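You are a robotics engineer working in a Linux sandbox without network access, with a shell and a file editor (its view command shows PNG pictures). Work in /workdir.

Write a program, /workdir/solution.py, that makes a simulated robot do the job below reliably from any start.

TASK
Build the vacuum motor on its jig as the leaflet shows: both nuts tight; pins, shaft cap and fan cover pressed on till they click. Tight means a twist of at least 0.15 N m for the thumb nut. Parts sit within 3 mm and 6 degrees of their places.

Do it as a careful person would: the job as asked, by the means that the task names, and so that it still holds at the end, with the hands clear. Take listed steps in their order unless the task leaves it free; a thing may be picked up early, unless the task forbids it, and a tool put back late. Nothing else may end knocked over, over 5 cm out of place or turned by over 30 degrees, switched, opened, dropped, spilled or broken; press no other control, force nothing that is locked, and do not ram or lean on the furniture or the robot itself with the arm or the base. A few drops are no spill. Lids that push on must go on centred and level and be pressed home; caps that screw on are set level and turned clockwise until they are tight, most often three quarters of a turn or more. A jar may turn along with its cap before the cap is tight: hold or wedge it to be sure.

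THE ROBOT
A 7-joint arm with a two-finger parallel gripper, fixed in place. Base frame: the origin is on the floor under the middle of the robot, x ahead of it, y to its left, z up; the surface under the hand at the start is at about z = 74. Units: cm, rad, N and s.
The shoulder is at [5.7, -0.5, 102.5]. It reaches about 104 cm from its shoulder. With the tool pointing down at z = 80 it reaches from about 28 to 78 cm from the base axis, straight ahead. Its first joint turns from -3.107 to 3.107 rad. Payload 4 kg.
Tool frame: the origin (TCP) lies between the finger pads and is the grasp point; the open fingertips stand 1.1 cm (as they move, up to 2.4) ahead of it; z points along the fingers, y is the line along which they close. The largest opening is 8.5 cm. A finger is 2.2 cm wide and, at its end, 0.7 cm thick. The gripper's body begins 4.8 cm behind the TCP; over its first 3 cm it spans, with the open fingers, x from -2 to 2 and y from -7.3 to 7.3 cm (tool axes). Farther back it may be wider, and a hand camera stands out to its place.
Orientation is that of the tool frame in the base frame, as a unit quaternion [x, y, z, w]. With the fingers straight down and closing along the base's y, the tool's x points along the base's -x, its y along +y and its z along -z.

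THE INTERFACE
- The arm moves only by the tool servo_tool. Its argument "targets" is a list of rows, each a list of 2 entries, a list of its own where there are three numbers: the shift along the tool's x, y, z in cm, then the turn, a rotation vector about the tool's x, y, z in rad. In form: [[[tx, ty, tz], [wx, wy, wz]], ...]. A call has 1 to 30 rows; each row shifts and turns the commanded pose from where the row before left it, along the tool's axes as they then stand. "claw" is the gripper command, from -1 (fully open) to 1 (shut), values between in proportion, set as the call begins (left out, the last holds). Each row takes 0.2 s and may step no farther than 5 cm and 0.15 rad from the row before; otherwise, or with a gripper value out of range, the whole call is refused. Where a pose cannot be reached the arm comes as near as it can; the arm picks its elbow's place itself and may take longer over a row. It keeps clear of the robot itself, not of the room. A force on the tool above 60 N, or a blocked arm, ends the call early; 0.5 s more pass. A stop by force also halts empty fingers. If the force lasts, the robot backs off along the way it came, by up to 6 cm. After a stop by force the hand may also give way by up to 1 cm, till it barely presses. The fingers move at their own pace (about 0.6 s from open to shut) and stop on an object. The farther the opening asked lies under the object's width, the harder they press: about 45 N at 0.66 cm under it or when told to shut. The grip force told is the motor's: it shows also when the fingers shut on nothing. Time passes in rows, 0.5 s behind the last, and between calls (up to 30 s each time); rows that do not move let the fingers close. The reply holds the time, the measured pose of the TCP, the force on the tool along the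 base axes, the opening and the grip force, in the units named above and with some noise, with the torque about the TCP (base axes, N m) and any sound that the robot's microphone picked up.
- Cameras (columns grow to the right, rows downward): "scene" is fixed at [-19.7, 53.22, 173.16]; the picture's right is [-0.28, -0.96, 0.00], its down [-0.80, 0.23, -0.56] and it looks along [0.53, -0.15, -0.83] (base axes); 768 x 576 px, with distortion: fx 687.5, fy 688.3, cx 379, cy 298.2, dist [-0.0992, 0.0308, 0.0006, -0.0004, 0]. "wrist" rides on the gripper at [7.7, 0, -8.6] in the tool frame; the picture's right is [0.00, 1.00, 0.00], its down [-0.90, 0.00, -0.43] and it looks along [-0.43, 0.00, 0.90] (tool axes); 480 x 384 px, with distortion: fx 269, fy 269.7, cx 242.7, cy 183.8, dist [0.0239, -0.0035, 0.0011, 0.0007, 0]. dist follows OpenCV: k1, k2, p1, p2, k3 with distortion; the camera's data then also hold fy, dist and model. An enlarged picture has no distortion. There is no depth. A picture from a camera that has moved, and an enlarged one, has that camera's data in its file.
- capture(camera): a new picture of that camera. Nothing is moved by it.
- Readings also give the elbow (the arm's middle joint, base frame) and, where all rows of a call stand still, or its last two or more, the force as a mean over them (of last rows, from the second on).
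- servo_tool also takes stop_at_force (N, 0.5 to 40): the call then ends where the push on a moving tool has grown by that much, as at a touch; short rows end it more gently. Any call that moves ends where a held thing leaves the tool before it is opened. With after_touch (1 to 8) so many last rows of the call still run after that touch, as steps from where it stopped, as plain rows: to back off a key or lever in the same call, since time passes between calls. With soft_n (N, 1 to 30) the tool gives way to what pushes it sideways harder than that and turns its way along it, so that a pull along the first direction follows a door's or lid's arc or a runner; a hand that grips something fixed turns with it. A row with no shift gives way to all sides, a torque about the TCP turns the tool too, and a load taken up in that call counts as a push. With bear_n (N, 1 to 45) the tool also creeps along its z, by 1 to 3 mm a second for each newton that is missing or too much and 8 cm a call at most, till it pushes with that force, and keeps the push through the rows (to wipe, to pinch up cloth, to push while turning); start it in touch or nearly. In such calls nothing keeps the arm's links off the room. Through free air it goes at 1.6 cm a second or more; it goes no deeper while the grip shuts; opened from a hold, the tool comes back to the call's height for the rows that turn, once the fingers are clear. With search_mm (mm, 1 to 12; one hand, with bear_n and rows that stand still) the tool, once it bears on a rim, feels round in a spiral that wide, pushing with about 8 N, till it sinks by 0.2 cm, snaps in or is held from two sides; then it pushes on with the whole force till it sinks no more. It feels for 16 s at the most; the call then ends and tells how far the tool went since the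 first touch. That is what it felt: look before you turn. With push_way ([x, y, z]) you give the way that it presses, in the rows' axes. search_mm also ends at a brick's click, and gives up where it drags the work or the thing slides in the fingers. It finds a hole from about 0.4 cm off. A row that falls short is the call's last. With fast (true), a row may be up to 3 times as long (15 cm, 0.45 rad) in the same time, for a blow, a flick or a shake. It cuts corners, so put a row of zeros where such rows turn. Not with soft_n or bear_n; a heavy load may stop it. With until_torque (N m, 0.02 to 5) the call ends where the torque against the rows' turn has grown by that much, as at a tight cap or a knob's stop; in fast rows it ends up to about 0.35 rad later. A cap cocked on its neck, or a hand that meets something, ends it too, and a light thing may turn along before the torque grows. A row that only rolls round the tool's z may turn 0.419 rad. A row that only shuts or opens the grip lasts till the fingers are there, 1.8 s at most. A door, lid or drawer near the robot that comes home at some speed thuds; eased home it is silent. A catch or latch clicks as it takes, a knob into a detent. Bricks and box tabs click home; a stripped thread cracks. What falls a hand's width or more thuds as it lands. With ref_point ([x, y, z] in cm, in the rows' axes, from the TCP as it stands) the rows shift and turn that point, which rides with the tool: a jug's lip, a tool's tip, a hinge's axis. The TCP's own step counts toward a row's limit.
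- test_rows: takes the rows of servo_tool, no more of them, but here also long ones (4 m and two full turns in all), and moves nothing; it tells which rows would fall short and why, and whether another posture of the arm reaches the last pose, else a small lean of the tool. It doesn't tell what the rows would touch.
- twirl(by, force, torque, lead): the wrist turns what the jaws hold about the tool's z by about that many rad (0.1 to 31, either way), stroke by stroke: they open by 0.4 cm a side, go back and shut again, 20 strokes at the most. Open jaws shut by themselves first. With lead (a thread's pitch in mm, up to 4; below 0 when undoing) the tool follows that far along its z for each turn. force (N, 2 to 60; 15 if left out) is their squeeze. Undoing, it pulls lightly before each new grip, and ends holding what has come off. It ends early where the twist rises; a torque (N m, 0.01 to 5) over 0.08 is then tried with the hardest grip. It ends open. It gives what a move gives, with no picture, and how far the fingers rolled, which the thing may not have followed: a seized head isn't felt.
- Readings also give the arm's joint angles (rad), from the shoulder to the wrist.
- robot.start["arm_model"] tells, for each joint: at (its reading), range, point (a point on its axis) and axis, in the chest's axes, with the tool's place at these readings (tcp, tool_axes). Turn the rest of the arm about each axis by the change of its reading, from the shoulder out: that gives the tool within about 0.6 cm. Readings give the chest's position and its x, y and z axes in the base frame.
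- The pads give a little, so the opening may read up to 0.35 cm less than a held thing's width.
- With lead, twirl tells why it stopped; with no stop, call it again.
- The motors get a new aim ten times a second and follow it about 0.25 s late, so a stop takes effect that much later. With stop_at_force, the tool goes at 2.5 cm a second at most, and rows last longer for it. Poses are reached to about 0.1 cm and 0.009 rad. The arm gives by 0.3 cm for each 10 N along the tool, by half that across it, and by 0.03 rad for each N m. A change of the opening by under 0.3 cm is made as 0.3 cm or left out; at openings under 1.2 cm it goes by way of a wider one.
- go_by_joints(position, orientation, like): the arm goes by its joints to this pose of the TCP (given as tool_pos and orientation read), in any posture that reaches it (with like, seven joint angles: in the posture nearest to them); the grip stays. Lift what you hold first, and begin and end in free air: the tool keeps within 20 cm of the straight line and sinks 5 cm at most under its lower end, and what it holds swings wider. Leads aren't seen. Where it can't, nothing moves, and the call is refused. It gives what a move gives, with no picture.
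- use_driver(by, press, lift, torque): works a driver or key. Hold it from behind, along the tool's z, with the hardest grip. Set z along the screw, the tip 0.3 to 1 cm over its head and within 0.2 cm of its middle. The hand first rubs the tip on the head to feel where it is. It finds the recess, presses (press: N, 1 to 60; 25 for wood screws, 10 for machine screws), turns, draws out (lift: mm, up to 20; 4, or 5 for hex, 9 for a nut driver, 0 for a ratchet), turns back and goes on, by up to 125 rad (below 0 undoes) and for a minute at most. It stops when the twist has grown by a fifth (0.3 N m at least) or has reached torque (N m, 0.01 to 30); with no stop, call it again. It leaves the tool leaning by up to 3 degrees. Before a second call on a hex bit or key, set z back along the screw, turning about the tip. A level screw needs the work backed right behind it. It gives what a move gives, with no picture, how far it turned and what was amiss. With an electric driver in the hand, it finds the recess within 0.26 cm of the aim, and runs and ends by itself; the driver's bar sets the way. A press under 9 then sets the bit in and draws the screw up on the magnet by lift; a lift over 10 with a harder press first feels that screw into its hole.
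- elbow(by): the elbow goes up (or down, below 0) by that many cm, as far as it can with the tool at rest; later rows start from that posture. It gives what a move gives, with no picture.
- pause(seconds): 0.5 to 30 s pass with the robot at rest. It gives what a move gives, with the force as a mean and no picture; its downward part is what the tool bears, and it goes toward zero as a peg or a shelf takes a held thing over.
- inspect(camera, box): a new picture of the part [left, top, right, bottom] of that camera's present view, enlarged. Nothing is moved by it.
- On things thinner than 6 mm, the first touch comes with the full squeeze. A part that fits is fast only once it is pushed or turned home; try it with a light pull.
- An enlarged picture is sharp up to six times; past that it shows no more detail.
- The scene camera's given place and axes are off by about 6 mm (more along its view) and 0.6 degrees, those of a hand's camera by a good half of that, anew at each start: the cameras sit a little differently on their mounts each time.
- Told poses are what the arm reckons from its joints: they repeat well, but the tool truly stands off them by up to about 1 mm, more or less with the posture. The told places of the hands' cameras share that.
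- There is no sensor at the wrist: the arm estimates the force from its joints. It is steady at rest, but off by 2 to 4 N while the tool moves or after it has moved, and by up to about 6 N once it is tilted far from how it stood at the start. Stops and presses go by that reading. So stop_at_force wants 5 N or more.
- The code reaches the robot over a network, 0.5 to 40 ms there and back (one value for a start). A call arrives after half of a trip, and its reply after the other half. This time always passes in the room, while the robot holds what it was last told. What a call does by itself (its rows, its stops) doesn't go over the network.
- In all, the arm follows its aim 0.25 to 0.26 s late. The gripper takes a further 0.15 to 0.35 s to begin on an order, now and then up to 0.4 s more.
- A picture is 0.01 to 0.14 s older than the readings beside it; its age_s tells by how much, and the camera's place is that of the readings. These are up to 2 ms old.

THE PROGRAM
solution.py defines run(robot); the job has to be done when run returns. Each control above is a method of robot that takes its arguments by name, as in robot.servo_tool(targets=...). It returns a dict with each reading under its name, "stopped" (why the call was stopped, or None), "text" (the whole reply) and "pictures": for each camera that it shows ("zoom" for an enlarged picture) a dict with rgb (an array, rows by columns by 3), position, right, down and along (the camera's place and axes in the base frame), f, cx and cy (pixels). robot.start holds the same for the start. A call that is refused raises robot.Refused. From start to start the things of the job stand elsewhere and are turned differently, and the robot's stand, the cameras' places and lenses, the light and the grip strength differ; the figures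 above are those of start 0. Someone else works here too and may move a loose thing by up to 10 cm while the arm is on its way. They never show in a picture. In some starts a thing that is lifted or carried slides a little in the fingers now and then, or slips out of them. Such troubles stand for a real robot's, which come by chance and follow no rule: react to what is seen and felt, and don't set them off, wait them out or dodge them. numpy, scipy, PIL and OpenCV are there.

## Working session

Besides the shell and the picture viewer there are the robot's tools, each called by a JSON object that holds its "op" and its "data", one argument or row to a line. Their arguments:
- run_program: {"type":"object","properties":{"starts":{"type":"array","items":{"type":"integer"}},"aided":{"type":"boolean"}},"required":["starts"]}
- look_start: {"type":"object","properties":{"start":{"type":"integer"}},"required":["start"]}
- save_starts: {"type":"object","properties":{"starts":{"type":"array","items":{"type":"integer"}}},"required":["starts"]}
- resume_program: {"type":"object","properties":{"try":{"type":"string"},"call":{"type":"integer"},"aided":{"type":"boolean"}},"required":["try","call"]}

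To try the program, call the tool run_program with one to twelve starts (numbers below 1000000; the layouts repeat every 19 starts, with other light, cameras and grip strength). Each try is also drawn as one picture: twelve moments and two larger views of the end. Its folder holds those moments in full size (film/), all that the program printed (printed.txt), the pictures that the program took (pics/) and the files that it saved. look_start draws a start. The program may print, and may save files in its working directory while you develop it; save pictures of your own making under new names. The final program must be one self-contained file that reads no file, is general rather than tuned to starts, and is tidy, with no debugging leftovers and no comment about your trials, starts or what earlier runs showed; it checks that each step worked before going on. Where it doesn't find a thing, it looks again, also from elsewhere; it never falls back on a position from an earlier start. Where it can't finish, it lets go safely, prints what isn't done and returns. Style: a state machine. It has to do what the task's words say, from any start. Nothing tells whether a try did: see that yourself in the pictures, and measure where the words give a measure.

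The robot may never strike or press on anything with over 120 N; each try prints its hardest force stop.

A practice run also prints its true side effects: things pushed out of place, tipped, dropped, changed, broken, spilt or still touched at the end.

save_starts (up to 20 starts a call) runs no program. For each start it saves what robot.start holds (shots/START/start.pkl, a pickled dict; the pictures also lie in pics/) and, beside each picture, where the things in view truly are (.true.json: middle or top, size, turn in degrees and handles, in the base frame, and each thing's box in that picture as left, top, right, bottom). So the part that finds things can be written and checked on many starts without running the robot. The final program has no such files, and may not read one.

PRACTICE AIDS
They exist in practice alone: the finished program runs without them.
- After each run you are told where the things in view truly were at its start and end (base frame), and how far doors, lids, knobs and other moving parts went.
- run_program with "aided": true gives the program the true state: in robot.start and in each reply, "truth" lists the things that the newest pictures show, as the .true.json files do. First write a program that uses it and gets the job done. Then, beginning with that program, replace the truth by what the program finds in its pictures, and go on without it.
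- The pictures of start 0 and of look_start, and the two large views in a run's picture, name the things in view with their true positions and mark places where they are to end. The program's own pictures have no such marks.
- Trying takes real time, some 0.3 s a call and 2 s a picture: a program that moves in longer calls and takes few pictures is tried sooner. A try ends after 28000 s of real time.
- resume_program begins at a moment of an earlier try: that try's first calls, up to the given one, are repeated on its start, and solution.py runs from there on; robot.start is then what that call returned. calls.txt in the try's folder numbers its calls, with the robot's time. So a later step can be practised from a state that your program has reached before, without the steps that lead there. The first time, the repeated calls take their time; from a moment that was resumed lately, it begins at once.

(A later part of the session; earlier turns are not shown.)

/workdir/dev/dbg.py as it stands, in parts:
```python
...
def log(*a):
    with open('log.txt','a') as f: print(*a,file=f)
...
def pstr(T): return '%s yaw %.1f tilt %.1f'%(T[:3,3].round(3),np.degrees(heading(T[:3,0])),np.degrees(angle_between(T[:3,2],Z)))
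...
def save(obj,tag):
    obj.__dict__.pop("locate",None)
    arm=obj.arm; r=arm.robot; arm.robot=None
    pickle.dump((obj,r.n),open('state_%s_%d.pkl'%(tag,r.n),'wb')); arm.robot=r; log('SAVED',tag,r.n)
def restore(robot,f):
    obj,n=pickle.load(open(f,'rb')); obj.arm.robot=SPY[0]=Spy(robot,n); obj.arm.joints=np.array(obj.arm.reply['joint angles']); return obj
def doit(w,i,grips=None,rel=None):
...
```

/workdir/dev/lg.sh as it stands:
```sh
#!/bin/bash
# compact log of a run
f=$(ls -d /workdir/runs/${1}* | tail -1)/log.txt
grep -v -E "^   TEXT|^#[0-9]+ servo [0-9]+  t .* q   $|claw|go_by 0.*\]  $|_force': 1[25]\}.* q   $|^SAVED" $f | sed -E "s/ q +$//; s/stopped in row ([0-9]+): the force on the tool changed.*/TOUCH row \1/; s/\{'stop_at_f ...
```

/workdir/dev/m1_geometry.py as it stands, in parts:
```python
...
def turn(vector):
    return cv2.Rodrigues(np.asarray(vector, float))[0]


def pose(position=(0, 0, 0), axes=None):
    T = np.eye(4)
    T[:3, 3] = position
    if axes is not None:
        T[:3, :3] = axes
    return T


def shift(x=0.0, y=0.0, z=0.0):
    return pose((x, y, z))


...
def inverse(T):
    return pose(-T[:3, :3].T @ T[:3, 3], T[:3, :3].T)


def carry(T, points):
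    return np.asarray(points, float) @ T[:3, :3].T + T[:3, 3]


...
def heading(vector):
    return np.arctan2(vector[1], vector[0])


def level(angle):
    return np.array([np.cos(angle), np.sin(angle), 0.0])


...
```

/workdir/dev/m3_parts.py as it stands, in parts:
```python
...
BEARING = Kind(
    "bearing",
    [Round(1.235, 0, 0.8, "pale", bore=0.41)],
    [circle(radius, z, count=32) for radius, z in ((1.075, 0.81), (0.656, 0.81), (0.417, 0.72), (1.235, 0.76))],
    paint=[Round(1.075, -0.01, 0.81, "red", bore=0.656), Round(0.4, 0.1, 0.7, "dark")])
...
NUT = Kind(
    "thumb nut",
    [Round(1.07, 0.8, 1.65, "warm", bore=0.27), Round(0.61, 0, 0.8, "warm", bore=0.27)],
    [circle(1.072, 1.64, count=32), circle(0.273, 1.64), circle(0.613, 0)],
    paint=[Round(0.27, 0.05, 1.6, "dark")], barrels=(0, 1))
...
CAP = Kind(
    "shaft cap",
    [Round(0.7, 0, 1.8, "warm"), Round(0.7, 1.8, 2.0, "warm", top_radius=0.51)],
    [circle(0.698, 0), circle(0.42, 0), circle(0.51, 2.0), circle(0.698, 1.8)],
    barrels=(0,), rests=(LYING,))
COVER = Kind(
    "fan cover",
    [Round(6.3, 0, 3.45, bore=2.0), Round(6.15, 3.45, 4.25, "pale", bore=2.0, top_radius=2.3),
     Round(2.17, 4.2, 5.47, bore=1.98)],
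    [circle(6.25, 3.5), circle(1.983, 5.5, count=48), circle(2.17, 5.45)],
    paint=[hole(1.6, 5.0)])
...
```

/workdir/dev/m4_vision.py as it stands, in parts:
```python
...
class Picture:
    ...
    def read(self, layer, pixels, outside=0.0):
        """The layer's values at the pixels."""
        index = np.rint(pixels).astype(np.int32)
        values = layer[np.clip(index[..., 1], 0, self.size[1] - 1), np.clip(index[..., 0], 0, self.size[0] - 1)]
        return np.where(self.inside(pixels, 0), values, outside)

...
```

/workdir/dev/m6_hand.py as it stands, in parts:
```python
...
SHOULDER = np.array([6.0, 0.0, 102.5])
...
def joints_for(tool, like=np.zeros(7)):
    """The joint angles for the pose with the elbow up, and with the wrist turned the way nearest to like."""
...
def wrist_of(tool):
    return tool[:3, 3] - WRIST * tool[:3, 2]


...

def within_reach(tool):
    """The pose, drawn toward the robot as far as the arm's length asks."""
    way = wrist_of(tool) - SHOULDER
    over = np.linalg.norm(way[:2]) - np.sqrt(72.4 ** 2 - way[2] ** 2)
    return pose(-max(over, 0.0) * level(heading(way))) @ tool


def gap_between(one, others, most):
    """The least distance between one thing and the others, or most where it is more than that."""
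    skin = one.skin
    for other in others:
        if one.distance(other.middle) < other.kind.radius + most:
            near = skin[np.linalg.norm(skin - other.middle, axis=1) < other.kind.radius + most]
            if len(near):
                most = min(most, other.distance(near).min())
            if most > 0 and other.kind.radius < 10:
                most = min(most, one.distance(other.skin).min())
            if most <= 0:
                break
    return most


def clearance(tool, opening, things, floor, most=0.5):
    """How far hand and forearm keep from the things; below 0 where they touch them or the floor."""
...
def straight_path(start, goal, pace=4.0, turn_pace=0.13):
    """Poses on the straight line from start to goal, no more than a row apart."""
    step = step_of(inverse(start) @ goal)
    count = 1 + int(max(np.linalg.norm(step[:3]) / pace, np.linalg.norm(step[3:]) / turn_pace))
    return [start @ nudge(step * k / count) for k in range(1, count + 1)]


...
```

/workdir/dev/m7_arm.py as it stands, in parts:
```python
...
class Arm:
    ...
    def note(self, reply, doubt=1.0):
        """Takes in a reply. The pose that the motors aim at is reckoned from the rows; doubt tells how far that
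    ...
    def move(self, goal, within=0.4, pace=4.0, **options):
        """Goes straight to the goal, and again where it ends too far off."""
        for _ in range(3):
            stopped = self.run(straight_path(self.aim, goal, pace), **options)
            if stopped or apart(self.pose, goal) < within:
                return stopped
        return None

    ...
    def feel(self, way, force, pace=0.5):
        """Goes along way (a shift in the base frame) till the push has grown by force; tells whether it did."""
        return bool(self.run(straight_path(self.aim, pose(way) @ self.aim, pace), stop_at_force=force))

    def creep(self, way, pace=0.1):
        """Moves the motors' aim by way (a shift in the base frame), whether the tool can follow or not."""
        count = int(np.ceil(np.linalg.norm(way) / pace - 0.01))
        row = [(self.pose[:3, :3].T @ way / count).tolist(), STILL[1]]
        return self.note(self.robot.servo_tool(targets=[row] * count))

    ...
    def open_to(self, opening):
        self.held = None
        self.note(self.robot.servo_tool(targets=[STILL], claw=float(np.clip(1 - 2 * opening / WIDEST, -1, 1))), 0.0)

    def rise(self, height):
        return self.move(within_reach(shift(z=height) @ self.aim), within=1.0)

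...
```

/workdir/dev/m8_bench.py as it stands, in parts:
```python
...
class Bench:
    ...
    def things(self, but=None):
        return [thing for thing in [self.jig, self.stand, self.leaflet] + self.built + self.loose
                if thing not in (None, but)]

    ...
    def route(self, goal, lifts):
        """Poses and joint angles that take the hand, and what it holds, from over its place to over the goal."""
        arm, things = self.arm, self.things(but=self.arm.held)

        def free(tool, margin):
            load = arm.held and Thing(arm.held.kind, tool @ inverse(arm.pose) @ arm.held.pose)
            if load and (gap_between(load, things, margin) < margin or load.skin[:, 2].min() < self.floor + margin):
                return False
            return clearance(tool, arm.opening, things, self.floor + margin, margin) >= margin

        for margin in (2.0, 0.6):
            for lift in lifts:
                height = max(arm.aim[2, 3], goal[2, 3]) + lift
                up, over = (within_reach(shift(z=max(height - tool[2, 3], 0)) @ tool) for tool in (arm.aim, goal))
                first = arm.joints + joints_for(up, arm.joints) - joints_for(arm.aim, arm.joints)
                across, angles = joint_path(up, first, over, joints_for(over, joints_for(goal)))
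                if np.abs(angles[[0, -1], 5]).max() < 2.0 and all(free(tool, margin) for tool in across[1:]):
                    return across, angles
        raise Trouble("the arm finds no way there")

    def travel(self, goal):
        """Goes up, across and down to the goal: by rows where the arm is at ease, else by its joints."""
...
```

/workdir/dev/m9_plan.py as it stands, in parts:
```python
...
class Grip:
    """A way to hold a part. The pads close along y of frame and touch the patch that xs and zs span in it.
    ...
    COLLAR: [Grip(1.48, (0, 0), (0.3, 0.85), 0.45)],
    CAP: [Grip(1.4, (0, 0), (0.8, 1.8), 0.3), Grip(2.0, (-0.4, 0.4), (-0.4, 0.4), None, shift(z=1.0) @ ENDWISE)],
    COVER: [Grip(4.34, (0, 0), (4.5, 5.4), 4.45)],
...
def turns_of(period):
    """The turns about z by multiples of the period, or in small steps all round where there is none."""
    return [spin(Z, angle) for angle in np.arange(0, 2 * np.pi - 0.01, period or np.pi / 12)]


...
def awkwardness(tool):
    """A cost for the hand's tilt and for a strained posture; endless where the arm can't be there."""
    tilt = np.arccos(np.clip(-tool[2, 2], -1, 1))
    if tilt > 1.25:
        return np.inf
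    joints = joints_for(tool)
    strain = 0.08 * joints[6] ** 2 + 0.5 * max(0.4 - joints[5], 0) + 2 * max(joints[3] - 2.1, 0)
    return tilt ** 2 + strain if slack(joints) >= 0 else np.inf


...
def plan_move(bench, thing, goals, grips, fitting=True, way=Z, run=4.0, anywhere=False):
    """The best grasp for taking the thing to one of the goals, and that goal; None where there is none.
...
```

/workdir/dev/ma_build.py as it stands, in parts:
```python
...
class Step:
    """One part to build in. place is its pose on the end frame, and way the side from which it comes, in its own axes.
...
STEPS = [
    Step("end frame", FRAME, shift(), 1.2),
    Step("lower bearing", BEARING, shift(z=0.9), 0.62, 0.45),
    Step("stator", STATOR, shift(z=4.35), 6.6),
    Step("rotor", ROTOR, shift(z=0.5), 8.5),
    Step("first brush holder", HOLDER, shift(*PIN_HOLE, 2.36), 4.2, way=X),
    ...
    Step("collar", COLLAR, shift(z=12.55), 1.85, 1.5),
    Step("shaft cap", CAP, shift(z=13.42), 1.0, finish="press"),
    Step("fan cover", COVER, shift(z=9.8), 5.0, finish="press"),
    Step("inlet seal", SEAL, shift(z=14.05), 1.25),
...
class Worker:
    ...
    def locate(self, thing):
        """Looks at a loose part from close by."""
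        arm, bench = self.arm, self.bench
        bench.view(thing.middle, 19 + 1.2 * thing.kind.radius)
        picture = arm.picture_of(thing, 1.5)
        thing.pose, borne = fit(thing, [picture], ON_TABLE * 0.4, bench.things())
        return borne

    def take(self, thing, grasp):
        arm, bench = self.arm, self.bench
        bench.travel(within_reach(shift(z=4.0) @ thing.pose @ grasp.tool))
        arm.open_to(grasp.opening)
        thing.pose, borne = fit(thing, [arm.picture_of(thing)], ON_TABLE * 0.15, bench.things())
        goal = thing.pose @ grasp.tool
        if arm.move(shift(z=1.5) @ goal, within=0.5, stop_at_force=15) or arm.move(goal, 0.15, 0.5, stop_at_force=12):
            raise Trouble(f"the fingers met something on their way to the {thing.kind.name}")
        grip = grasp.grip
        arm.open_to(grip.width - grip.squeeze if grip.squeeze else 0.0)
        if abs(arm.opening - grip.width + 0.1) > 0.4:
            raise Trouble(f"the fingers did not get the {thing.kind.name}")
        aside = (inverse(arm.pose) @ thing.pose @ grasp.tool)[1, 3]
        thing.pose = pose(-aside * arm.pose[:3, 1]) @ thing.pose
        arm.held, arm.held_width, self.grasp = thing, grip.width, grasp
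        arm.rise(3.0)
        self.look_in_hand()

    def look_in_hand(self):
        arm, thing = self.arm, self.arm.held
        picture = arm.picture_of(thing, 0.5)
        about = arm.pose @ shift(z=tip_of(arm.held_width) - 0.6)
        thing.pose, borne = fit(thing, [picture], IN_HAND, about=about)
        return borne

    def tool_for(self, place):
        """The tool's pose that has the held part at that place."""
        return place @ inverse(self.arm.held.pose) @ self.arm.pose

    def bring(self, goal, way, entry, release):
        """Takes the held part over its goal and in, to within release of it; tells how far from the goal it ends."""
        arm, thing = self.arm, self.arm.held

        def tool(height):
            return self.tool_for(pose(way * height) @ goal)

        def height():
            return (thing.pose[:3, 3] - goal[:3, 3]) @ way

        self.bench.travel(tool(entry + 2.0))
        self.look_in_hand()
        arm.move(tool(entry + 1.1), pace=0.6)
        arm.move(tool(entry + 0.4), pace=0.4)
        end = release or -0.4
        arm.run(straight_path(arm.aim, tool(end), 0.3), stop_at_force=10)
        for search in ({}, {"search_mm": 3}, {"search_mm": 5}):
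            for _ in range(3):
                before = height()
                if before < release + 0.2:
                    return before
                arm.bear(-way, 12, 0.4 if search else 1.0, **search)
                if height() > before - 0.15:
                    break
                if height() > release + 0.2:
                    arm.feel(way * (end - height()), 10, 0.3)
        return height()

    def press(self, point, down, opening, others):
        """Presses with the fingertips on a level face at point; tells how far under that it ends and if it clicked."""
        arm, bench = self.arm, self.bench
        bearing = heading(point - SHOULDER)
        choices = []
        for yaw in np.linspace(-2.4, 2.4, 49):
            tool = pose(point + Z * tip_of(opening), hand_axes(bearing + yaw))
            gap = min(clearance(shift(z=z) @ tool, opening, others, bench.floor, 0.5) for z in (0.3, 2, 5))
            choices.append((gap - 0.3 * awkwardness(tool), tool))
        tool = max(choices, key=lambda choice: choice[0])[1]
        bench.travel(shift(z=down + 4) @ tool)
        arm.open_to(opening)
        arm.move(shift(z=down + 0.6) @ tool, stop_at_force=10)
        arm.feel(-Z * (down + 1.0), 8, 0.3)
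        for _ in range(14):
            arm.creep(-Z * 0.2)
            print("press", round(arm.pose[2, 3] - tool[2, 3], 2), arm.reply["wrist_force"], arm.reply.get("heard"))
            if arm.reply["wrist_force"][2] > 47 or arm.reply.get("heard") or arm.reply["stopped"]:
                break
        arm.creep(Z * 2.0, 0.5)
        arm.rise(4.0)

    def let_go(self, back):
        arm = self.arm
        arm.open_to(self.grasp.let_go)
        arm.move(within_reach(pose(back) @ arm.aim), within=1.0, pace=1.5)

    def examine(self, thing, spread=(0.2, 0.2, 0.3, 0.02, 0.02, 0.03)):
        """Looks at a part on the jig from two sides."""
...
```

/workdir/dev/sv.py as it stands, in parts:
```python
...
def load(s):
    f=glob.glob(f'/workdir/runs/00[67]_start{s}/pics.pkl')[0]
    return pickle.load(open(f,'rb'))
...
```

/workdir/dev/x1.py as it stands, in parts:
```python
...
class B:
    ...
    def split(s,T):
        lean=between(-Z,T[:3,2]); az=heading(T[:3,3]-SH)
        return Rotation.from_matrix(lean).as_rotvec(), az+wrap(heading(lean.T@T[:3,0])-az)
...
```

```bash
cd /workdir; tail -3 runs/021*/calls.txt; cat > solution.py <<'EOF'
import sys; sys.path.insert(0,'/workdir/dev')
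from dbg import *
MA.print=log
def run(robot):
    w=restore(robot,'/workdir/runs/021_start0/state_s8_449.pkl'); arm,b=w.arm,w.bench
    arm.robot.n=int(open('/workdir/runs/021_start0/calls.txt').read().split('\n')[-2].split()[0]); arm.note(robot.start); arm.rise(5)
    fr=b.built[0]
    [t for t in b.loose if t.kind is BEARING][0].pose=shift(70.3,-11,73.97)
    th=doit(w,9); goal=fr.pose@STEPS[9].place
    w.press(carry(goal,[0,0,.8]),3.2,1.3,b.things(but=th)); th.pose=goal; arm.open_to(8.5)
    w.examine(th); log('REL',pstr(inverse(goal)@th.pose)); save(w,'p9')
    st=STEPS[10]; th=[t for t in b.loose if t.kind is NUT][0]; w.locate(th)
    G=[(fr.pose@st.place@t,0) for t in turns_of(0)]
    g,goal=plan_move(b,th,G,GRIPS[NUT],True,Z,2.5); w.take(th,g); save(w,'heldnut')
    w.bench.travel(w.tool_for(shift(z=3.4)@goal)); w.look_in_hand(); arm.move(w.tool_for(shift(z=2)@goal),pace=.5)
    arm.feel(-2.2*Z,6,.2); log('NUT',pstr(inverse(goal)@th.pose)); save(w,'nuton')
    arm.held=None
    for k in range(3):
        r=arm.note(arm.robot.twirl(by=12.0,lead=0.8,torque=0.2)); log('H',pstr(inverse(goal)@arm.pose@g.tool.T.T) if 0 else (arm.pose[2,3]-(goal@g.tool)[2,3]))
EOF
```

```text
461 870.7 s servo_tool
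462 872.2 s servo_tool
463 873.4 s servo_tool
```

{"op": "resume_program", "data": {
  "try": "021_start0",
  "call": 463
}}

```text
start 0: the program ran to its end; ended at 1183 s after 77 calls; force stops 0; side effects: none; picture: runs/022_start0/film.png
truly, at the start (base frame, cm): end frame middle [25.2, 42.9, 79.8], turned -14.0 degrees; wound stator middle [13.8, 56.0, 76.3], turned -139.0 degrees; wound rotor middle [55.9, 0.4, 76.0], turned -8.0 degrees; fan bracket middle [23.2, 70.0, 75.5], turned -80.0 degrees; shaft spacer middle [35.6, 48.5, 74.5], turned -54.0 degrees; fan impeller middle [40.8, 56.9, 75.0], turned -44.0 degrees; flanged collar middle [48.6, 22.7, 74.5], turned -15.0 degrees; inlet seal middle [54.6, 43.1, 74.5], turned 122.0 degrees; motor bearing middle [35.4, 21.6, 74.4], turned 52.0 degrees; brush holder middle [29.1, 31.4, 74.7], turned 56.0 degrees; motor bearing middle [67.5, -3.2, 74.4], turned 170.0 degrees; brush holder middle [48.9, 46.7, 74.7], turned -140.0 degrees; shaft cap middle [62.3, 38.0, 74.7], turned 169.0 degrees; fan cover middle [80.7, 10.7, 76.7], turned -14.0 degrees; lock pin middle [67.4, 5.3, 74.6], turned -108.0 degrees; lock pin middle [54.7, 48.3, 74.6], turned 79.0 degrees
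truly, at the end (base frame, cm): end frame middle [46.3, 35.0, 81.2], turned -45.0 degrees; wound stator middle [46.3, 35.0, 82.1], turned 135.0 degrees; wound rotor middle [46.2, 35.0, 82.9], turned 134.0 degrees; fan bracket middle [46.3, 35.0, 85.1], turned -45.0 degrees; shaft spacer middle [35.6, 48.5, 74.5], turned -54.0 degrees; fan impeller middle [40.8, 56.9, 75.0], turned -44.0 degrees; flanged collar middle [48.6, 22.7, 74.5], turned -15.0 degrees; inlet seal middle [54.6, 43.1, 74.5], turned 122.0 degrees; brush holder middle [49.2, 32.1, 78.5], turned -45.0 degrees; motor bearing middle [46.3, 35.0, 86.3], turned -129.0 degrees; brush holder middle [43.3, 38.0, 78.5], turned 134.0 degrees; shaft cap middle [62.3, 38.0, 74.7], turned 169.0 degrees; fan cover middle [80.7, 10.7, 76.7], turned -14.0 degrees; lock pin middle [43.0, 38.4, 79.4], turned 134.0 degrees; thumb nut middle [50.4, 11.0, 74.9], turned -92.0 degrees; thumb nut middle [43.8, 32.6, 86.6], turned -158.0 degrees
```

```bash
cd /workdir; dev/lg.sh 022 300; grep -A1 twirl runs/022*/log.txt | grep TEXT | cut -c1-500
```

```text
=== STEP upper bearing
FIT f0467_01 bearing step [ 0.038 0.033 0.003 0. 0. -0. ] borne 0.87 [ 70.338 -10.967 73.973] yaw -0.0 tilt 0.0
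FIT f0470_02 bearing step [-0.022 0.027 0.001 0. 0. 0. ] borne 0.85 [ 70.316 -10.94 73.974] yaw 0.0 tilt 0.0
FIT f0475_03 bearing step [ 0.041 0.024 -0.022 -0. -0.008 0. ] borne 0.84 [ 70.39 -10.916 77.018] yaw -0.1 tilt 0.5
FIT f0477_04 bearing step [ 0.005 0.001 -0.009 0. -0.001 0. ] borne 0.81 [46.465 35.205 91.746] yaw 59.9 tilt 0.3
#480 servo 14 saf10 [46.42, 35.05, 92.43] F [-0.8, 0.7, -0.8] o 2.56 q [0.6, 0.6, -0.2, 1.4, 0.1, 1.1, -0.0] TOUCH row 6
#481 servo 5 {'bear_n': 12, } [46.39, 35.14, 92.17] F [-1.5, 1.0, 10.2] o 2.56
#482 servo 12 saf10 [46.44, 35.18, 89.61] F [-2.8, -1.7, 17.0] o 2.56
#483 servo 5 {'bear_n': 12, } [46.44, 35.18, 89.59] F [-1.4, -0.4, 11.5] o 2.56
#484 servo 2 {'bear_n': 12, , 'search_mm': 3} [46.27, 34.77, 89.4] F [-1.6, 0.9, 6.5] o 2.56 q {'the tool went since the first touch': [-0.17, -0.39, -0.2]}
#485 servo 2 saf10 [46.27, 34.77, 89.39] F [-1.2, 1.0, 11.9] o 2.56
#486 servo 2 {'bear_n': 12, , 'search_mm': 3} [46.44, 34.65, 89.22] F [-1.7, 7.2, 7.0] o 2.56 q {'the tool went since the first touch': [0.18, -0.13, -0.16]}
HEIGHT 0.614538935809979
FIT f0492_05 bearing step [ 0.061 -0.045 0.597 -0.002 -0.006 0. ] borne 0.76 [46.413 35.013 86.54 ] yaw 60.1 tilt 0.4
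REL [-0.008 -0.078 0.597] yaw 0.0 tilt 0.4
#498 servo 2 saf10 [46.31, 35.04, 93.01] F [0.1, 1.9, 0.7] o 1.33
#499 servo 16 saf8 [46.36, 35.04, 89.77] F [0.3, 1.7, -0.6] o 1.33 q [0.7, 0.7, -0.0, 1.4, 0.0, 1.1, 0.8] TOUCH row 15
press 0.56 [1.1, 0.8, 2.8] None
press 0.55 [0.1, 0.4, 5.7] None
press 0.55 [-0.2, -0.1, 9.0] None
press 0.53 [-0.6, -0.6, 12.5] None
press 0.52 [-1.1, -0.5, 15.5] None
press 0.47 [-1.9, -1.6, 17.6] None
press 0.47 [-1.8, -2.3, 19.7] None
press 0.47 [-2.6, -3.1, 22.9] None
press 0.46 [-3.6, -4.0, 26.1] None
press 0.45 [-4.3, -4.7, 29.3] None
press -0.11 [-2.4, -0.6, 23.5] None
press -0.11 [-3.4, -0.6, 24.8] None
press -0.12 [-4.2, -1.2, 27.9] None
press -0.12 [-4.4, -2.2, 31.4] None
FIT f0523_06 bearing step [ 0.035 -0.1 -0.005 0.001 0. 0. ] borne 0.78 [46.385 34.959 85.938] yaw 135.1 tilt 0.1
REL [-0.095 0.045 -0.005] yaw 0.0 tilt 0.1
FIT f0525_07 thumb nut step [-0.024 -0.05 -0. 0. 0. -0.023] borne 0.46 [45.418 14.057 73.967] yaw -1.3 tilt 0.0
FIT f0528_08 thumb nut step [-0.012 0. 0. -0. -0. -0.001] borne 0.77 [45.405 14.057 73.967] yaw -1.4 tilt 0.0
FIT f0533_09 thumb nut step [-0.029 0.01 0.07 0. -0. 0. ] borne 0.70 [45.464 14.08 76.961] yaw -1.4 tilt 0.1
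FIT f0535_10 thumb nut step [-0.002 0.002 -0.005 0.001 -0.005 0. ] borne 0.67 [43.878 32.587 89.077] yaw 30.1 tilt 0.4
#537 servo 13 saf6 [43.85, 32.5, 89.66] F [-0.2, 0.5, 0.1] o 2.16 q [0.6, 0.6, -0.1, 1.5, 0.1, 1.0, 0.0] TOUCH row 13
NUT [-0.05 -0.096 0.345] yaw -0.0 tilt 0.2
#538 twirl 0 {'by': 12.0, 'lead': 0.8, 'torque': 0.2} [43.87, 32.42, 89.54] F [-1.2, 0.4, -1.6] o 3.24 q {'fingers rolled': 12.008, 'strokes': 5}
H 0.3069777534698517
#539 twirl 0 {'by': 12.0, 'lead': 0.8, 'torque': 0.2} [43.83, 32.4, 89.43] F [0.6, 0.1, -0.7] o 3.24 q {'fingers rolled': 12.008, 'strokes': 5}
H 0.19697775346985225
#540 twirl 0 {'by': 12.0, 'lead': 0.8, 'torque': 0.2} [43.79, 32.53, 89.34] F [-0.2, -0.5, 0.3] o 3.24 q {'fingers rolled': 12.008, 'strokes': 6}
H 0.10697775346984884
   TEXT wrist_force: [-1.2, 0.4, -1.6] / mean force: [-1.26, 0.6, -1.56] / wrist_torque: [-0.17, -0.36, 0.01] / grip_force: 0.2 / stops so far: 1, the hardest at 60 N / fingers rolled: 12.008 / strokes: 5
   TEXT wrist_force: [0.6, 0.1, -0.7] / mean force: [0.55, -0.03, -0.7] / wrist_torque: [-0.02, 0.01, 0.1] / grip_force: 0.0 / stops so far: 1, the hardest at 60 N / fingers rolled: 12.008 / strokes: 5
   TEXT wrist_force: [-0.2, -0.5, 0.3] / mean force: [-0.4, -0.51, 0.09] / wrist_torque: [0.19, -0.24, -0.05] / grip_force: 0.0 / stops so far: 1, the hardest at 60 N / fingers rolled: 12.008 / strokes: 6
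```

```bash
cd /workdir; tail -5 runs/022*/calls.txt
cat > solution.py <<'EOF'
import sys; sys.path.insert(0,'/workdir/dev')
from dbg import *
MA.print=log
def run(robot):
    w=restore(robot,'/workdir/runs/022_start0/state_nuton_537.pkl'); arm,b=w.arm,w.bench
    arm.robot.n=540; th=arm.held; arm.held=None; arm.note(robot.start); g=w.grasp
    fr=b.built[0]; goal=fr.pose@STEPS[10].place
    for k in range(3):
        r=arm.note(arm.robot.twirl(by=12.0,lead=0.8,torque=0.25)); log('H',(arm.pose[2,3]-(goal@g.tool)[2,3]))
        if k and r.get('fingers rolled',0)<11: break
    arm.rise(5); b.loose.remove(th); b.built.append(th); th.pose=goal; w.examine(th); log('REL',pstr(inverse(goal)@th.pose)); save(w,'n1')
    st=STEPS[11]; th=[t for t in b.loose if t.kind is NUT][0]; arm.open_to(8.5); w.locate(th)
    G=[(fr.pose@st.place@t,0) for t in turns_of(0)]
    g,goal=plan_move(b,th,G,GRIPS[NUT],True,Z,2.5); w.take(th,g)
    w.bench.travel(w.tool_for(shift(z=3.4)@goal)); w.look_in_hand(); arm.move(w.tool_for(shift(z=2)@goal),pace=.5)
    arm.feel(-2.2*Z,6,.2); log('NUT',pstr(inverse(goal)@th.pose)); save(w,'nuton')
    arm.held=None
    for k in range(3):
        r=arm.note(arm.robot.twirl(by=31.0,lead=0.8,torque=0.25)); log('H',(arm.pose[2,3]-(goal@g.tool)[2,3]))
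        if r.get('fingers rolled',0)<28: break
    arm.rise(5); b.loose.remove(th); b.built.append(th); th.pose=goal; w.examine(th); log('REL',pstr(inverse(goal)@th.pose)); save(w,'n2')
EOF
```

```text
536 1018.5 s servo_tool
537 1021.6 s servo_tool
538 1070.0 s twirl
539 1126.5 s twirl
540 1183.5 s twirl
```

{"op": "resume_program", "data": {
  "try": "022_start0",
  "call": 540
}}

```text
start 0: the program ran to its end; ended at 1321 s after 33 calls; force stops 0; side effects: none; picture: runs/023_start0/film.png
truly, at the start (base frame, cm): end frame middle [25.2, 42.9, 79.8], turned -14.0 degrees; wound stator middle [13.8, 56.0, 76.3], turned -139.0 degrees; wound rotor middle [55.9, 0.4, 76.0], turned -8.0 degrees; fan bracket middle [23.2, 70.0, 75.5], turned -80.0 degrees; shaft spacer middle [35.6, 48.5, 74.5], turned -54.0 degrees; fan impeller middle [40.8, 56.9, 75.0], turned -44.0 degrees; flanged collar middle [48.6, 22.7, 74.5], turned -15.0 degrees; inlet seal middle [54.6, 43.1, 74.5], turned 122.0 degrees; motor bearing middle [35.4, 21.6, 74.4], turned 52.0 degrees; brush holder middle [29.1, 31.4, 74.7], turned 56.0 degrees; motor bearing middle [67.5, -3.2, 74.4], turned 170.0 degrees; brush holder middle [48.9, 46.7, 74.7], turned -140.0 degrees; shaft cap middle [62.3, 38.0, 74.7], turned 169.0 degrees; fan cover middle [80.7, 10.7, 76.7], turned -14.0 degrees; lock pin middle [67.4, 5.3, 74.6], turned -108.0 degrees; lock pin middle [54.7, 48.3, 74.6], turned 79.0 degrees
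truly, at the end (base frame, cm): end frame middle [46.3, 35.0, 81.2], turned -45.0 degrees; wound stator middle [46.3, 35.1, 82.1], turned 135.0 degrees; wound rotor middle [46.3, 35.1, 82.9], turned 134.0 degrees; fan bracket middle [46.3, 35.0, 85.1], turned -45.0 degrees; shaft spacer middle [35.6, 48.5, 74.5], turned -54.0 degrees; fan impeller middle [40.8, 56.9, 75.0], turned -44.0 degrees; flanged collar middle [48.6, 22.7, 74.5], turned -15.0 degrees; inlet seal middle [54.6, 43.1, 74.5], turned 122.0 degrees; brush holder middle [49.3, 32.1, 78.5], turned -45.0 degrees; motor bearing middle [46.3, 35.0, 86.3], turned -129.0 degrees; brush holder middle [43.3, 38.0, 78.5], turned 134.0 degrees; shaft cap middle [62.3, 38.0, 74.7], turned 169.0 degrees; fan cover middle [80.7, 10.7, 76.7], turned -14.0 degrees; lock pin middle [43.0, 38.4, 79.4], turned 135.0 degrees; thumb nut middle [48.8, 37.5, 86.8], turned 117.0 degrees; thumb nut middle [43.9, 32.6, 86.5], turned 68.0 degrees
```

```bash
cd /workdir; dev/lg.sh 023 400; grep -A1 twirl runs/023*/log.txt | grep TEXT | cut -c100-600; grep -B1 twirl runs/023*/calls.txt
```

```text
#541 twirl 0 {'by': 12.0, 'lead': 0.8, 'torque': 0.25} [43.84, 32.49, 89.35] F [-0.5, 1.5, -0.2] o 3.24 q [1.0, 0.6, 0.4, 1.6, -0.3, 1.0, -2.1] the twist at the wrist rose to the torque asked for {'fingers rolled': 1.641, 'strokes': 3}
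H 0.11697775346983974
#542 twirl 0 {'by': 12.0, 'lead': 0.8, 'torque': 0.25} [43.83, 32.49, 89.37] F [-0.6, 0.0, 0.9] o 3.24 q [1.0, 0.6, 0.5, 1.6, -0.4, 1.0, -2.4] the twist at the wrist rose to the torque asked for {'fingers rolled': 0.035, 'strokes': 2}
H 0.13697775346984997
FIT f0548_01 thumb nut step [ 0. -0.016 -0.005 -0.004 0.006 -0. ] borne 0.76 [43.873 32.561 85.728] yaw 135.1 tilt 0.4
REL [-0.01 0.017 -0.005] yaw -0.0 tilt 0.4
FIT f0552_02 thumb nut step [-0.012 -0.056 -0.001 -0. -0. 0.14 ] borne 0.43 [50.461 11.005 73.966] yaw 8.0 tilt 0.0
FIT f0555_03 thumb nut step [-0.02 -0.012 0. -0. -0. 0. ] borne 0.75 [50.441 10.993 73.967] yaw 8.0 tilt 0.0
FIT f0560_04 thumb nut step [ 0.002 -0.003 0.006 0. -0. 0. ] borne 0.76 [50.485 11.043 76.995] yaw 8.1 tilt 0.1
FIT f0562_05 thumb nut step [ 0.001 -0.001 -0.002 0. -0.003 0. ] borne 0.77 [48.829 37.525 89.047] yaw 45.0 tilt 0.1
#564 servo 13 saf6 [48.83, 37.49, 89.62] F [0.1, 1.2, 1.0] o 2.2 q [0.6, 0.7, -0.2, 1.3, 0.1, 1.1, -0.0] TOUCH row 12
NUT [-0.01 -0.063 0.384] yaw -0.1 tilt 0.0
#565 twirl 0 {'by': 31.0, 'lead': 0.8, 'torque': 0.25} [48.8, 37.55, 89.46] F [-1.0, 0.8, 0.2] o 3.24 q {'fingers rolled': 15.882, 'strokes': 6}
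H 0.23490885773658476
FIT f0573_06 thumb nut step [ 0.034 0.008 0.193 -0.001 0.002 0. ] borne 0.75 [48.854 37.544 85.926] yaw 45.1 tilt 0.1
REL [ 0.028 -0.018 0.193] yaw 0.0 tilt 0.1
0.21, -0.02] / grip_force: 0.1 / stops so far: 1, the hardest at 60 N / fingers rolled: 1.641 / strokes: 3 / stopped: the twist at the wrist rose to the torque asked for
2, 0.07] / grip_force: 0.0 / stops so far: 1, the hardest at 60 N / fingers rolled: 0.035 / strokes: 2 / stopped: the twist at the wrist rose to the torque asked for
33, 0.05] / grip_force: 0.0 / stops so far: 1, the hardest at 60 N / fingers rolled: 15.882 / strokes: 6
537 1021.6 s servo_tool
538 1070.0 s twirl
539 1126.5 s twirl
540 1183.5 s twirl
541 1199.8 s twirl
542 1211.8 s twirl
--
564 1246.3 s servo_tool
565 1307.5 s twirl
```

```bash
cd /workdir
python - <<'EOF'
s=open('dev/ma_build.py').read()
s=s.replace('Step("shaft cap", CAP, shift(z=13.42), 1.0, finish="press")','Step("shaft cap", CAP, shift(z=13.42), 1.0, 0.5, finish="press")')
s=s.replace("if before < release + 0.2:","if before < release + 0.3:").replace("if height() > release + 0.2:","if height() > release + 0.3:")
s=s.replace("for _ in range(14):\n            arm.creep(-Z * 0.2)","for _ in range(14):\n            arm.creep(-Z * 0.3)").replace("arm.creep(Z * 2.0, 0.5)","arm.creep(Z * 3.0, 0.5)")
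open('dev/ma_build.py','w').write(s)
s=open('dev/m9_plan.py').read()
s=s.replace("Grip(1.4, (0, 0), (0.8, 1.8), 0.3)","Grip(1.4, (0, 0), (0.8, 1.8), 0.7)")
open('dev/m9_plan.py','w').write(s)
EOF
cat > solution.py <<'EOF'
import sys; sys.path.insert(0,'/workdir/dev')
from dbg import *
MA.print=log
def run(robot):
    w=restore(robot,'/workdir/runs/023_start0/state_nuton_564.pkl'); arm,b=w.arm,w.bench
    arm.robot.n=565; th=arm.held; arm.held=None; arm.note(robot.start); g=w.grasp
    fr=b.built[0]; goal=fr.pose@STEPS[11].place
    for k in range(3):
        r=arm.note(arm.robot.twirl(by=31.0,lead=0.8,torque=0.25))
        if r['stopped']: break
    arm.rise(5); b.loose.remove(th); b.built.append(th); th.pose=goal; save(w,'n2')
    for i in (12,13,14,15): th=doit(w,i)
    goal=fr.pose@STEPS[15].place
    w.press(carry(goal,[0,0,2.0]),1.0,0,b.things(but=th)); th.pose=goal; arm.open_to(8.5)
    w.examine(th); log('REL',pstr(inverse(goal)@th.pose)); save(w,'p15')
EOF
```

```text
(no output)
```

{"op": "resume_program", "data": {
  "try": "023_start0",
  "call": 565
}}

```text
start 0: the program crashed; ended at 1591 s after 106 calls; force stops 0; side effects: vm cap is still touched; picture: runs/024_start0/film.png
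truly, at the start (base frame, cm): end frame middle [25.2, 42.9, 79.8], turned -14.0 degrees; wound stator middle [13.8, 56.0, 76.3], turned -139.0 degrees; wound rotor middle [55.9, 0.4, 76.0], turned -8.0 degrees; fan bracket middle [23.2, 70.0, 75.5], turned -80.0 degrees; shaft spacer middle [35.6, 48.5, 74.5], turned -54.0 degrees; fan impeller middle [40.8, 56.9, 75.0], turned -44.0 degrees; flanged collar middle [48.6, 22.7, 74.5], turned -15.0 degrees; inlet seal middle [54.6, 43.1, 74.5], turned 122.0 degrees; motor bearing middle [35.4, 21.6, 74.4], turned 52.0 degrees; brush holder middle [29.1, 31.4, 74.7], turned 56.0 degrees; motor bearing middle [67.5, -3.2, 74.4], turned 170.0 degrees; brush holder middle [48.9, 46.7, 74.7], turned -140.0 degrees; shaft cap middle [62.3, 38.0, 74.7], turned 169.0 degrees; fan cover middle [80.7, 10.7, 76.7], turned -14.0 degrees; lock pin middle [67.4, 5.3, 74.6], turned -108.0 degrees; lock pin middle [54.7, 48.3, 74.6], turned 79.0 degrees
truly, at the end (base frame, cm): end frame middle [46.3, 35.0, 81.2], turned -44.0 degrees; wound stator middle [46.3, 35.0, 82.1], turned 136.0 degrees; fan bracket middle [46.3, 35.0, 85.1], turned -45.0 degrees; fan impeller middle [46.3, 35.1, 88.7], turned -59.0 degrees; inlet seal middle [54.6, 43.1, 74.5], turned 122.0 degrees; brush holder middle [43.3, 38.0, 78.5], turned 135.0 degrees; shaft cap middle [22.5, 52.7, 77.7], turned 122.0 degrees; fan cover middle [80.7, 10.7, 76.7], turned -14.0 degrees; lock pin middle [43.0, 38.3, 79.4], turned 135.0 degrees
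Traceback (most recent call last):
  File "solution.py", line 12, in run
    for i in (12,13,14,15): th=doit(w,i)
                               ~~~~^^^^^
  File "/workdir/dev/dbg.py", line 76, in doit
    log('HEIGHT',w.bring(goal,way,st.entry,st.release))
                 ~~~~~~~^^^^^^^^^^^^^^^^^^^^^^^^^^^^^^
  File "/workdir/dev/ma_build.py", line 96, in bring
    self.bench.travel(tool(entry + 2.0))
    ~~~~~~~~~~~~~~~~~^^^^^^^^^^^^^^^^^^^
  File "/workdir/dev/m8_bench.py", line 53, in travel
    across, angles = self.route(goal, lifts)
                     ~~~~~~~~~~^^^^^^^^^^^^^
  File "/workdir/dev/m8_bench.py", line 47, in route
    raise Trouble("the arm finds no way there")
m1_geometry.Trouble: the arm finds no way there
```

```bash
cd /workdir; dev/lg.sh 024 220
```

```text
#566 twirl 0 {'by': 31.0, 'lead': 0.8, 'torque': 0.25} [48.82, 37.47, 89.32] F [-0.6, 0.0, -1.2] o 3.24 q {'fingers rolled': 15.708, 'strokes': 6}
#567 twirl 0 {'by': 31.0, 'lead': 0.8, 'torque': 0.25} [48.87, 37.47, 89.21] F [-0.7, 1.2, 0.2] o 3.24 q [0.7, 0.7, 0.0, 1.3, 0.0, 1.1, -0.8] the twist at the wrist rose to the torque asked for {'fingers rolled': 6.51, '
=== STEP spacer
FIT f0571_01 spacer step [-0.024 -0.048 -0.001 0. -0. 0.059] borne 0.48 [35.647 48.473 73.969] yaw 3.4 tilt 0.0
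FIT f0574_02 spacer step [ 0.003 0.004 0.001 -0. 0. -0. ] borne 0.86 [35.65 48.477 73.97 ] yaw 3.4 tilt 0.0
FIT f0579_03 spacer step [ 0.003 0.027 -0.01 -0.001 -0.005 -0. ] borne 0.76 [35.629 48.47 76.958] yaw 3.4 tilt 0.3
FIT f0581_04 spacer step [-0.006 0.009 0.007 -0.001 -0.002 0. ] borne 0.69 [46.284 35.036 91.881] yaw -15.2 tilt 0.2
#584 servo 14 saf10 [46.37, 35.15, 89.32] F [-2.0, -0.3, 3.6] o 1.64
HEIGHT -0.04184573681590688
FIT f0590_05 spacer step [ 0.038 0.077 -0.058 -0.002 0.001 0.001] borne 0.74 [46.387 35.135 86.685] yaw -14.9 tilt 0.1
REL [ 0.016 0.083 -0.058] yaw 0.0 tilt 0.1
=== STEP impeller
FIT f0596_06 impeller step [-0.006 -0.026 0.019 0. -0. -0. ] borne 0.79 [40.887 56.884 74.003] yaw -0.0 tilt 0.0
FIT f0599_07 impeller step [ 0.012 0.029 0.004 -0. 0. 0. ] borne 0.78 [40.899 56.913 74.007] yaw -0.0 tilt 0.0
FIT f0604_08 impeller step [ 0.041 0.012 -0.034 -0.001 0. -0. ] borne 0.78 [40.922 56.913 76.984] yaw 0.0 tilt 0.1
FIT f0606_09 impeller step [-0.001 0.001 0.001 0.001 -0.002 0. ] borne 0.77 [46.282 34.973 91.841] yaw -14.8 tilt 0.2
#609 servo 11 saf10 [46.39, 35.15, 91.3] F [-1.2, 0.4, 2.7] o 3.64
HEIGHT -0.0215567474139472
FIT f0615_10 impeller step [ 0.034 0.06 0.011 0.002 -0.002 0. ] borne 0.77 [46.385 35.121 87.754] yaw -14.9 tilt 0.2
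REL [0.019 0.069 0.011] yaw -0.0 tilt 0.2
=== STEP collar
FIT f0618_11 collar step [ 0.009 -0.029 -0.002 0. -0. 0.032] borne 0.58 [48.701 22.688 73.969] yaw 1.9 tilt 0.0
FIT f0623_12 collar step [-0.053 -0.034 0.001 0. 0. -0. ] borne 0.74 [48.649 22.654 73.97 ] yaw 1.8 tilt 0.0
FIT f0628_13 collar step [-0.115 0.018 0.11 -0.001 -0.001 0. ] borne 0.63 [48.621 22.762 76.908] yaw 1.8 tilt 0.1
FIT f0630_14 collar step [-0.038 0.002 0.052 -0. -0.004 -0. ] borne 0.66 [46.277 35.004 91.745] yaw 90.2 tilt 0.4
#633 servo 4 saf10 [46.36, 35.15, 92.55] F [0.1, 1.1, 0.8] o 1.44
HEIGHT 1.5709839040087161
FIT f0639_15 collar step [ 0.069 0.089 -0.14 0. -0.003 -0. ] borne 0.62 [46.42 35.148 87.853] yaw 90.1 tilt 0.2
REL [ 0.089 -0.071 -0.14 ] yaw -0.0 tilt 0.2
=== STEP shaft cap
FIT f0644_16 shaft cap step [ 0.015 -0.036 0.003 -0. -0. 0.009] borne 0.66 [61.4 38.222 74.684] yaw -11.5 tilt 90.0
=== FETCH shaft cap
FIT f0647_17 shaft cap step [-0.033 -0.007 0.001 0. 0. 0.001] borne 0.78 [61.367 38.214 74.685] yaw 169.4 tilt 90.0
FIT f0652_18 shaft cap step [-0.012 0.016 -0.018 -0. -0.005 0. ] borne 0.66 [61.347 38.312 77.755] yaw 164.8 tilt 90.3
FIT f0654_19 shaft cap step [-0.007 0.014 0.01 -0. -0.003 -0.006] borne 0.59 [21.546 52.588 76.555] yaw -133.6 tilt 90.0
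#657 servo 4 saf10 [22.79, 52.58, 76.53] F [-0.8, -0.7, 6.5] o 1.36
HEIGHT -0.04778086590879127
FIT f0661_20 shaft cap step [ 0.081 0.119 0.006 -0. -0. -0.005] borne 0.58 [21.581 52.624 74.676] yaw -0.5 tilt 90.0
FIT f0666_21 shaft cap step [-0.018 0.02 0.001 0. 0. -0.001] borne 0.80 [21.563 52.645 74.676] yaw -178.8 tilt 90.0
FIT f0671_22 shaft cap step [ 0.037 0.016 0.016 0.001 0.003 -0.007] borne 0.81 [21.535 52.708 77.758] yaw 126.0 tilt 90.2
```

```bash
cd /workdir/dev; ls ../runs/024*/*.pkl | tail -2; cat > tp2.py <<'EOF'
from dbg import *
w,n=pickle.load(open('/workdir/runs/024_start0/state_held15_671.pkl','rb')); b=w.bench; arm=w.arm
st=STEPS[15]; base=b.built[0].pose; th=arm.held
print(w.grasp.tool.round(2), arm.joints)
G=[base@st.place@shift(z=st.release)@t for t in turns_of(0)]
for g in G:
    T=g@w.grasp.tool; a=awkwardness(T)
    if np.isfinite(a): print('%.2f'%a, '%.2f'%clearance(T,1.4,b.things(but=th),b.floor), joints_for(T).round(2), joints_for(within_reach(shift(z=10)@T)).round(2)[5])
EOF
python tp2.py
```

```text
../runs/024_start0/state_s13_615.pkl
../runs/024_start0/state_s14_639.pkl
[[-0.87 -0.    0.5  -1.62]
 [ 0.    1.    0.    0.  ]
 [-0.5   0.   -0.87  3.4 ]
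 [ 0.    0.    0.    1.  ]] [ 0.84   1.415 -0.045  0.628 -0.712  1.84   2.354]
0.36 0.25 [ 0.41  0.76  0.    1.26 -0.5   1.36 -1.03] 1.59
0.34 0.25 [ 0.45  0.85  0.    1.07 -0.43  1.54 -0.89] 1.78
0.32 0.25 [ 0.49  0.95  0.    0.87 -0.35  1.72 -0.74] 1.98
0.30 0.25 [ 0.55  1.04  0.    0.68 -0.28  1.88 -0.57] 2.19
0.31 0.24 [0.91 0.99 0.   0.78 0.32 1.79 0.66] 2.07
0.33 0.24 [0.96 0.89 0.   0.98 0.39 1.62 0.82] 1.87
0.35 0.25 [1.   0.8  0.   1.17 0.46 1.44 0.97] 1.68
0.37 0.24 [1.03 0.71 0.   1.36 0.54 1.26 1.11] 1.49
0.40 0.25 [1.04 0.62 0.   1.54 0.61 1.07 1.26] 1.3
0.44 0.25 [1.03 0.53 0.   1.7  0.68 0.87 1.42] 1.11
0.48 0.25 [0.99 0.45 0.   1.84 0.73 0.68 1.62] 0.92
0.56 0.25 [0.91 0.39 0.   1.94 0.72 0.48 1.9 ] 0.74
0.80 0.25 [0.8  0.36 0.   2.01 0.48 0.3  2.44] 0.61
0.63 0.25 [ 0.57  0.37  0.    1.98 -0.65  0.39 -2.1 ] 0.67
0.51 0.25 [ 0.48  0.42  0.    1.89 -0.74  0.58 -1.73] 0.84
0.45 0.25 [ 0.42  0.49  0.    1.77 -0.7   0.78 -1.5 ] 1.02
0.42 0.25 [ 0.39  0.58  0.    1.61 -0.64  0.98 -1.33] 1.21
0.38 0.25 [ 0.39  0.66  0.    1.44 -0.57  1.17 -1.18] 1.4
```

```bash
cd /workdir
python - <<'EOF'
s=open('dev/m6_hand.py').read()
old=s[s.index("def within_reach"):s.index("def gap_between")]
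new='''def raised(tool, height):
    """The pose that much higher, drawn toward the robot and leant outward as far as the arm's joints ask."""
    tool = shift(z=height) @ tool
    for _ in range(12):
        way = wrist_of(tool) - SHOULDER
        over = np.linalg.norm(way[:2]) - np.sqrt(72.6 ** 2 - way[2] ** 2)
        tool = pose(-max(over, 0.0) * level(heading(way))) @ tool
        if joints_for(tool)[5] < 1.92:
            break
        tool = pose(tool[:3, 3], turn(0.05 * np.cross(level(heading(way)), Z)) @ tool[:3, :3])
    return tool


'''
s=s.replace(old,new); open('dev/m6_hand.py','w').write(s)
s=open('dev/m7_arm.py').read()
s=s.replace("within_reach(shift(z=height) @ self.aim)","raised(self.aim, height)"); open('dev/m7_arm.py','w').write(s)
s=open('dev/m8_bench.py').read()
s=s.replace("(within_reach(shift(z=max(height - tool[2, 3], 0)) @ tool) for tool in (arm.aim, goal))","(raised(tool, max(height - tool[2, 3], 0)) for tool in (arm.aim, goal))")
s=s.replace("if np.abs(angles[[0, -1], 5]).max() < 2.0 and all(free(tool, margin) for tool in across[1:]):","if all(free(tool, margin) for tool in across[1:]) \\\n                        and all(free(tool, 0.01) for end in (up, over) for tool in straight_path(end, arm.aim if end is up else goal, 2.0)[:-1]):")
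open('dev/m8_bench.py','w').write(s)
s=open('dev/m9_plan.py').read()
s=s.replace("strain = 0.08 * joints[6] ** 2 + 0.5 * max(0.4 - joints[5], 0) + 2 * max(joints[3] - 2.1, 0)","strain = 0.08 * joints[6] ** 2 + 0.5 * max(0.4 - joints[5], 0) + 2 * max(joints[3] - 2.1, joints[5] - 1.45, 0)")
open('dev/m9_plan.py','w').write(s)
s=open('dev/ma_build.py').read()
s=s.replace("within_reach(shift(z=4.0) @ thing.pose @ grasp.tool)","raised(thing.pose @ grasp.tool, 4.0)").replace("arm.move(within_reach(pose(back) @ arm.aim), within=1.0, pace=1.5)","arm.move(raised(arm.aim, back[2]), within=1.0, pace=1.5)")
s=s.replace('Step("fan cover", COVER, shift(z=9.8), 5.0, finish="press")','Step("fan cover", COVER, shift(z=9.98), 4.6, 0.3, finish="press")')
open('dev/ma_build.py','w').write(s)
EOF
cat > solution.py <<'EOF'
import sys; sys.path.insert(0,'/workdir/dev')
from dbg import *
MA.print=log
def run(robot):
    w=restore(robot,'/workdir/runs/024_start0/state_s14_639.pkl'); arm,b=w.arm,w.bench
    fr=b.built[0]
    for t in b.built[:1]: t.pose=shift(.03,.08)@t.pose
    th=doit(w,15)
    goal=fr.pose@STEPS[15].place
    w.press(carry(goal,[0,0,2.0]),1.0,0,b.things(but=th)); th.pose=goal; arm.open_to(8.5)
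    w.examine(th); log('REL',pstr(inverse(goal)@th.pose)); save(w,'p15')
    th=doit(w,16); goal=fr.pose@STEPS[16].place
    w.press(carry(goal,[0,0,4.2]),1.0,4.9,b.things(but=th)); th.pose=goal; arm.open_to(8.5)
    w.examine(th); log('REL',pstr(inverse(goal)@th.pose)); save(w,'p16')
EOF
```

```text
(no output)
```

{"op": "resume_program", "data": {
  "try": "024_start0",
  "call": 639
}}

```text
start 0: the program crashed; ended at 1575 s after 22 calls; force stops 0; side effects: none; picture: runs/025_start0/film.png
truly, at the start (base frame, cm): end frame middle [25.2, 42.9, 79.8], turned -14.0 degrees; wound stator middle [13.8, 56.0, 76.3], turned -139.0 degrees; wound rotor middle [55.9, 0.4, 76.0], turned -8.0 degrees; fan bracket middle [23.2, 70.0, 75.5], turned -80.0 degrees; shaft spacer middle [35.6, 48.5, 74.5], turned -54.0 degrees; fan impeller middle [40.8, 56.9, 75.0], turned -44.0 degrees; flanged collar middle [48.6, 22.7, 74.5], turned -15.0 degrees; inlet seal middle [54.6, 43.1, 74.5], turned 122.0 degrees; motor bearing middle [35.4, 21.6, 74.4], turned 52.0 degrees; brush holder middle [29.1, 31.4, 74.7], turned 56.0 degrees; motor bearing middle [67.5, -3.2, 74.4], turned 170.0 degrees; brush holder middle [48.9, 46.7, 74.7], turned -140.0 degrees; shaft cap middle [62.3, 38.0, 74.7], turned 169.0 degrees; fan cover middle [80.7, 10.7, 76.7], turned -14.0 degrees; lock pin middle [67.4, 5.3, 74.6], turned -108.0 degrees; lock pin middle [54.7, 48.3, 74.6], turned 79.0 degrees
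truly, at the end (base frame, cm): end frame middle [46.3, 35.0, 81.2], turned -44.0 degrees; wound rotor middle [46.3, 35.1, 82.9], turned 131.0 degrees; fan bracket middle [46.3, 35.0, 85.1], turned -45.0 degrees; fan impeller middle [46.3, 35.1, 88.7], turned -59.0 degrees; flanged collar middle [46.4, 35.1, 88.3], turned 76.0 degrees; inlet seal middle [54.6, 43.1, 74.5], turned 122.0 degrees; brush holder middle [43.3, 38.0, 78.5], turned 135.0 degrees; shaft cap middle [22.5, 52.5, 74.7], turned 150.0 degrees; fan cover middle [80.7, 10.7, 76.7], turned -14.0 degrees; lock pin middle [43.0, 38.3, 79.4], turned 135.0 degrees
Traceback (most recent call last):
  File "solution.py", line 8, in run
    th=doit(w,15)
  File "/workdir/dev/dbg.py", line 74, in doit
    g,goal=r; goal=goal@pose(-st.way*st.release); way=goal[:3,:3]@st.way
    ^^^^^^
TypeError: cannot unpack non-iterable NoneType object
```

```bash
cd /workdir; dev/lg.sh 025 180 | grep -v "^FIT.*tilt \(89\|90\)"
```

```text
=== STEP shaft cap
=== FETCH shaft cap
#657 servo 4 saf10 [22.71, 52.34, 76.57] F [-2.4, -1.0, 7.8] o 1.36
HEIGHT 0.0125545900691435
```

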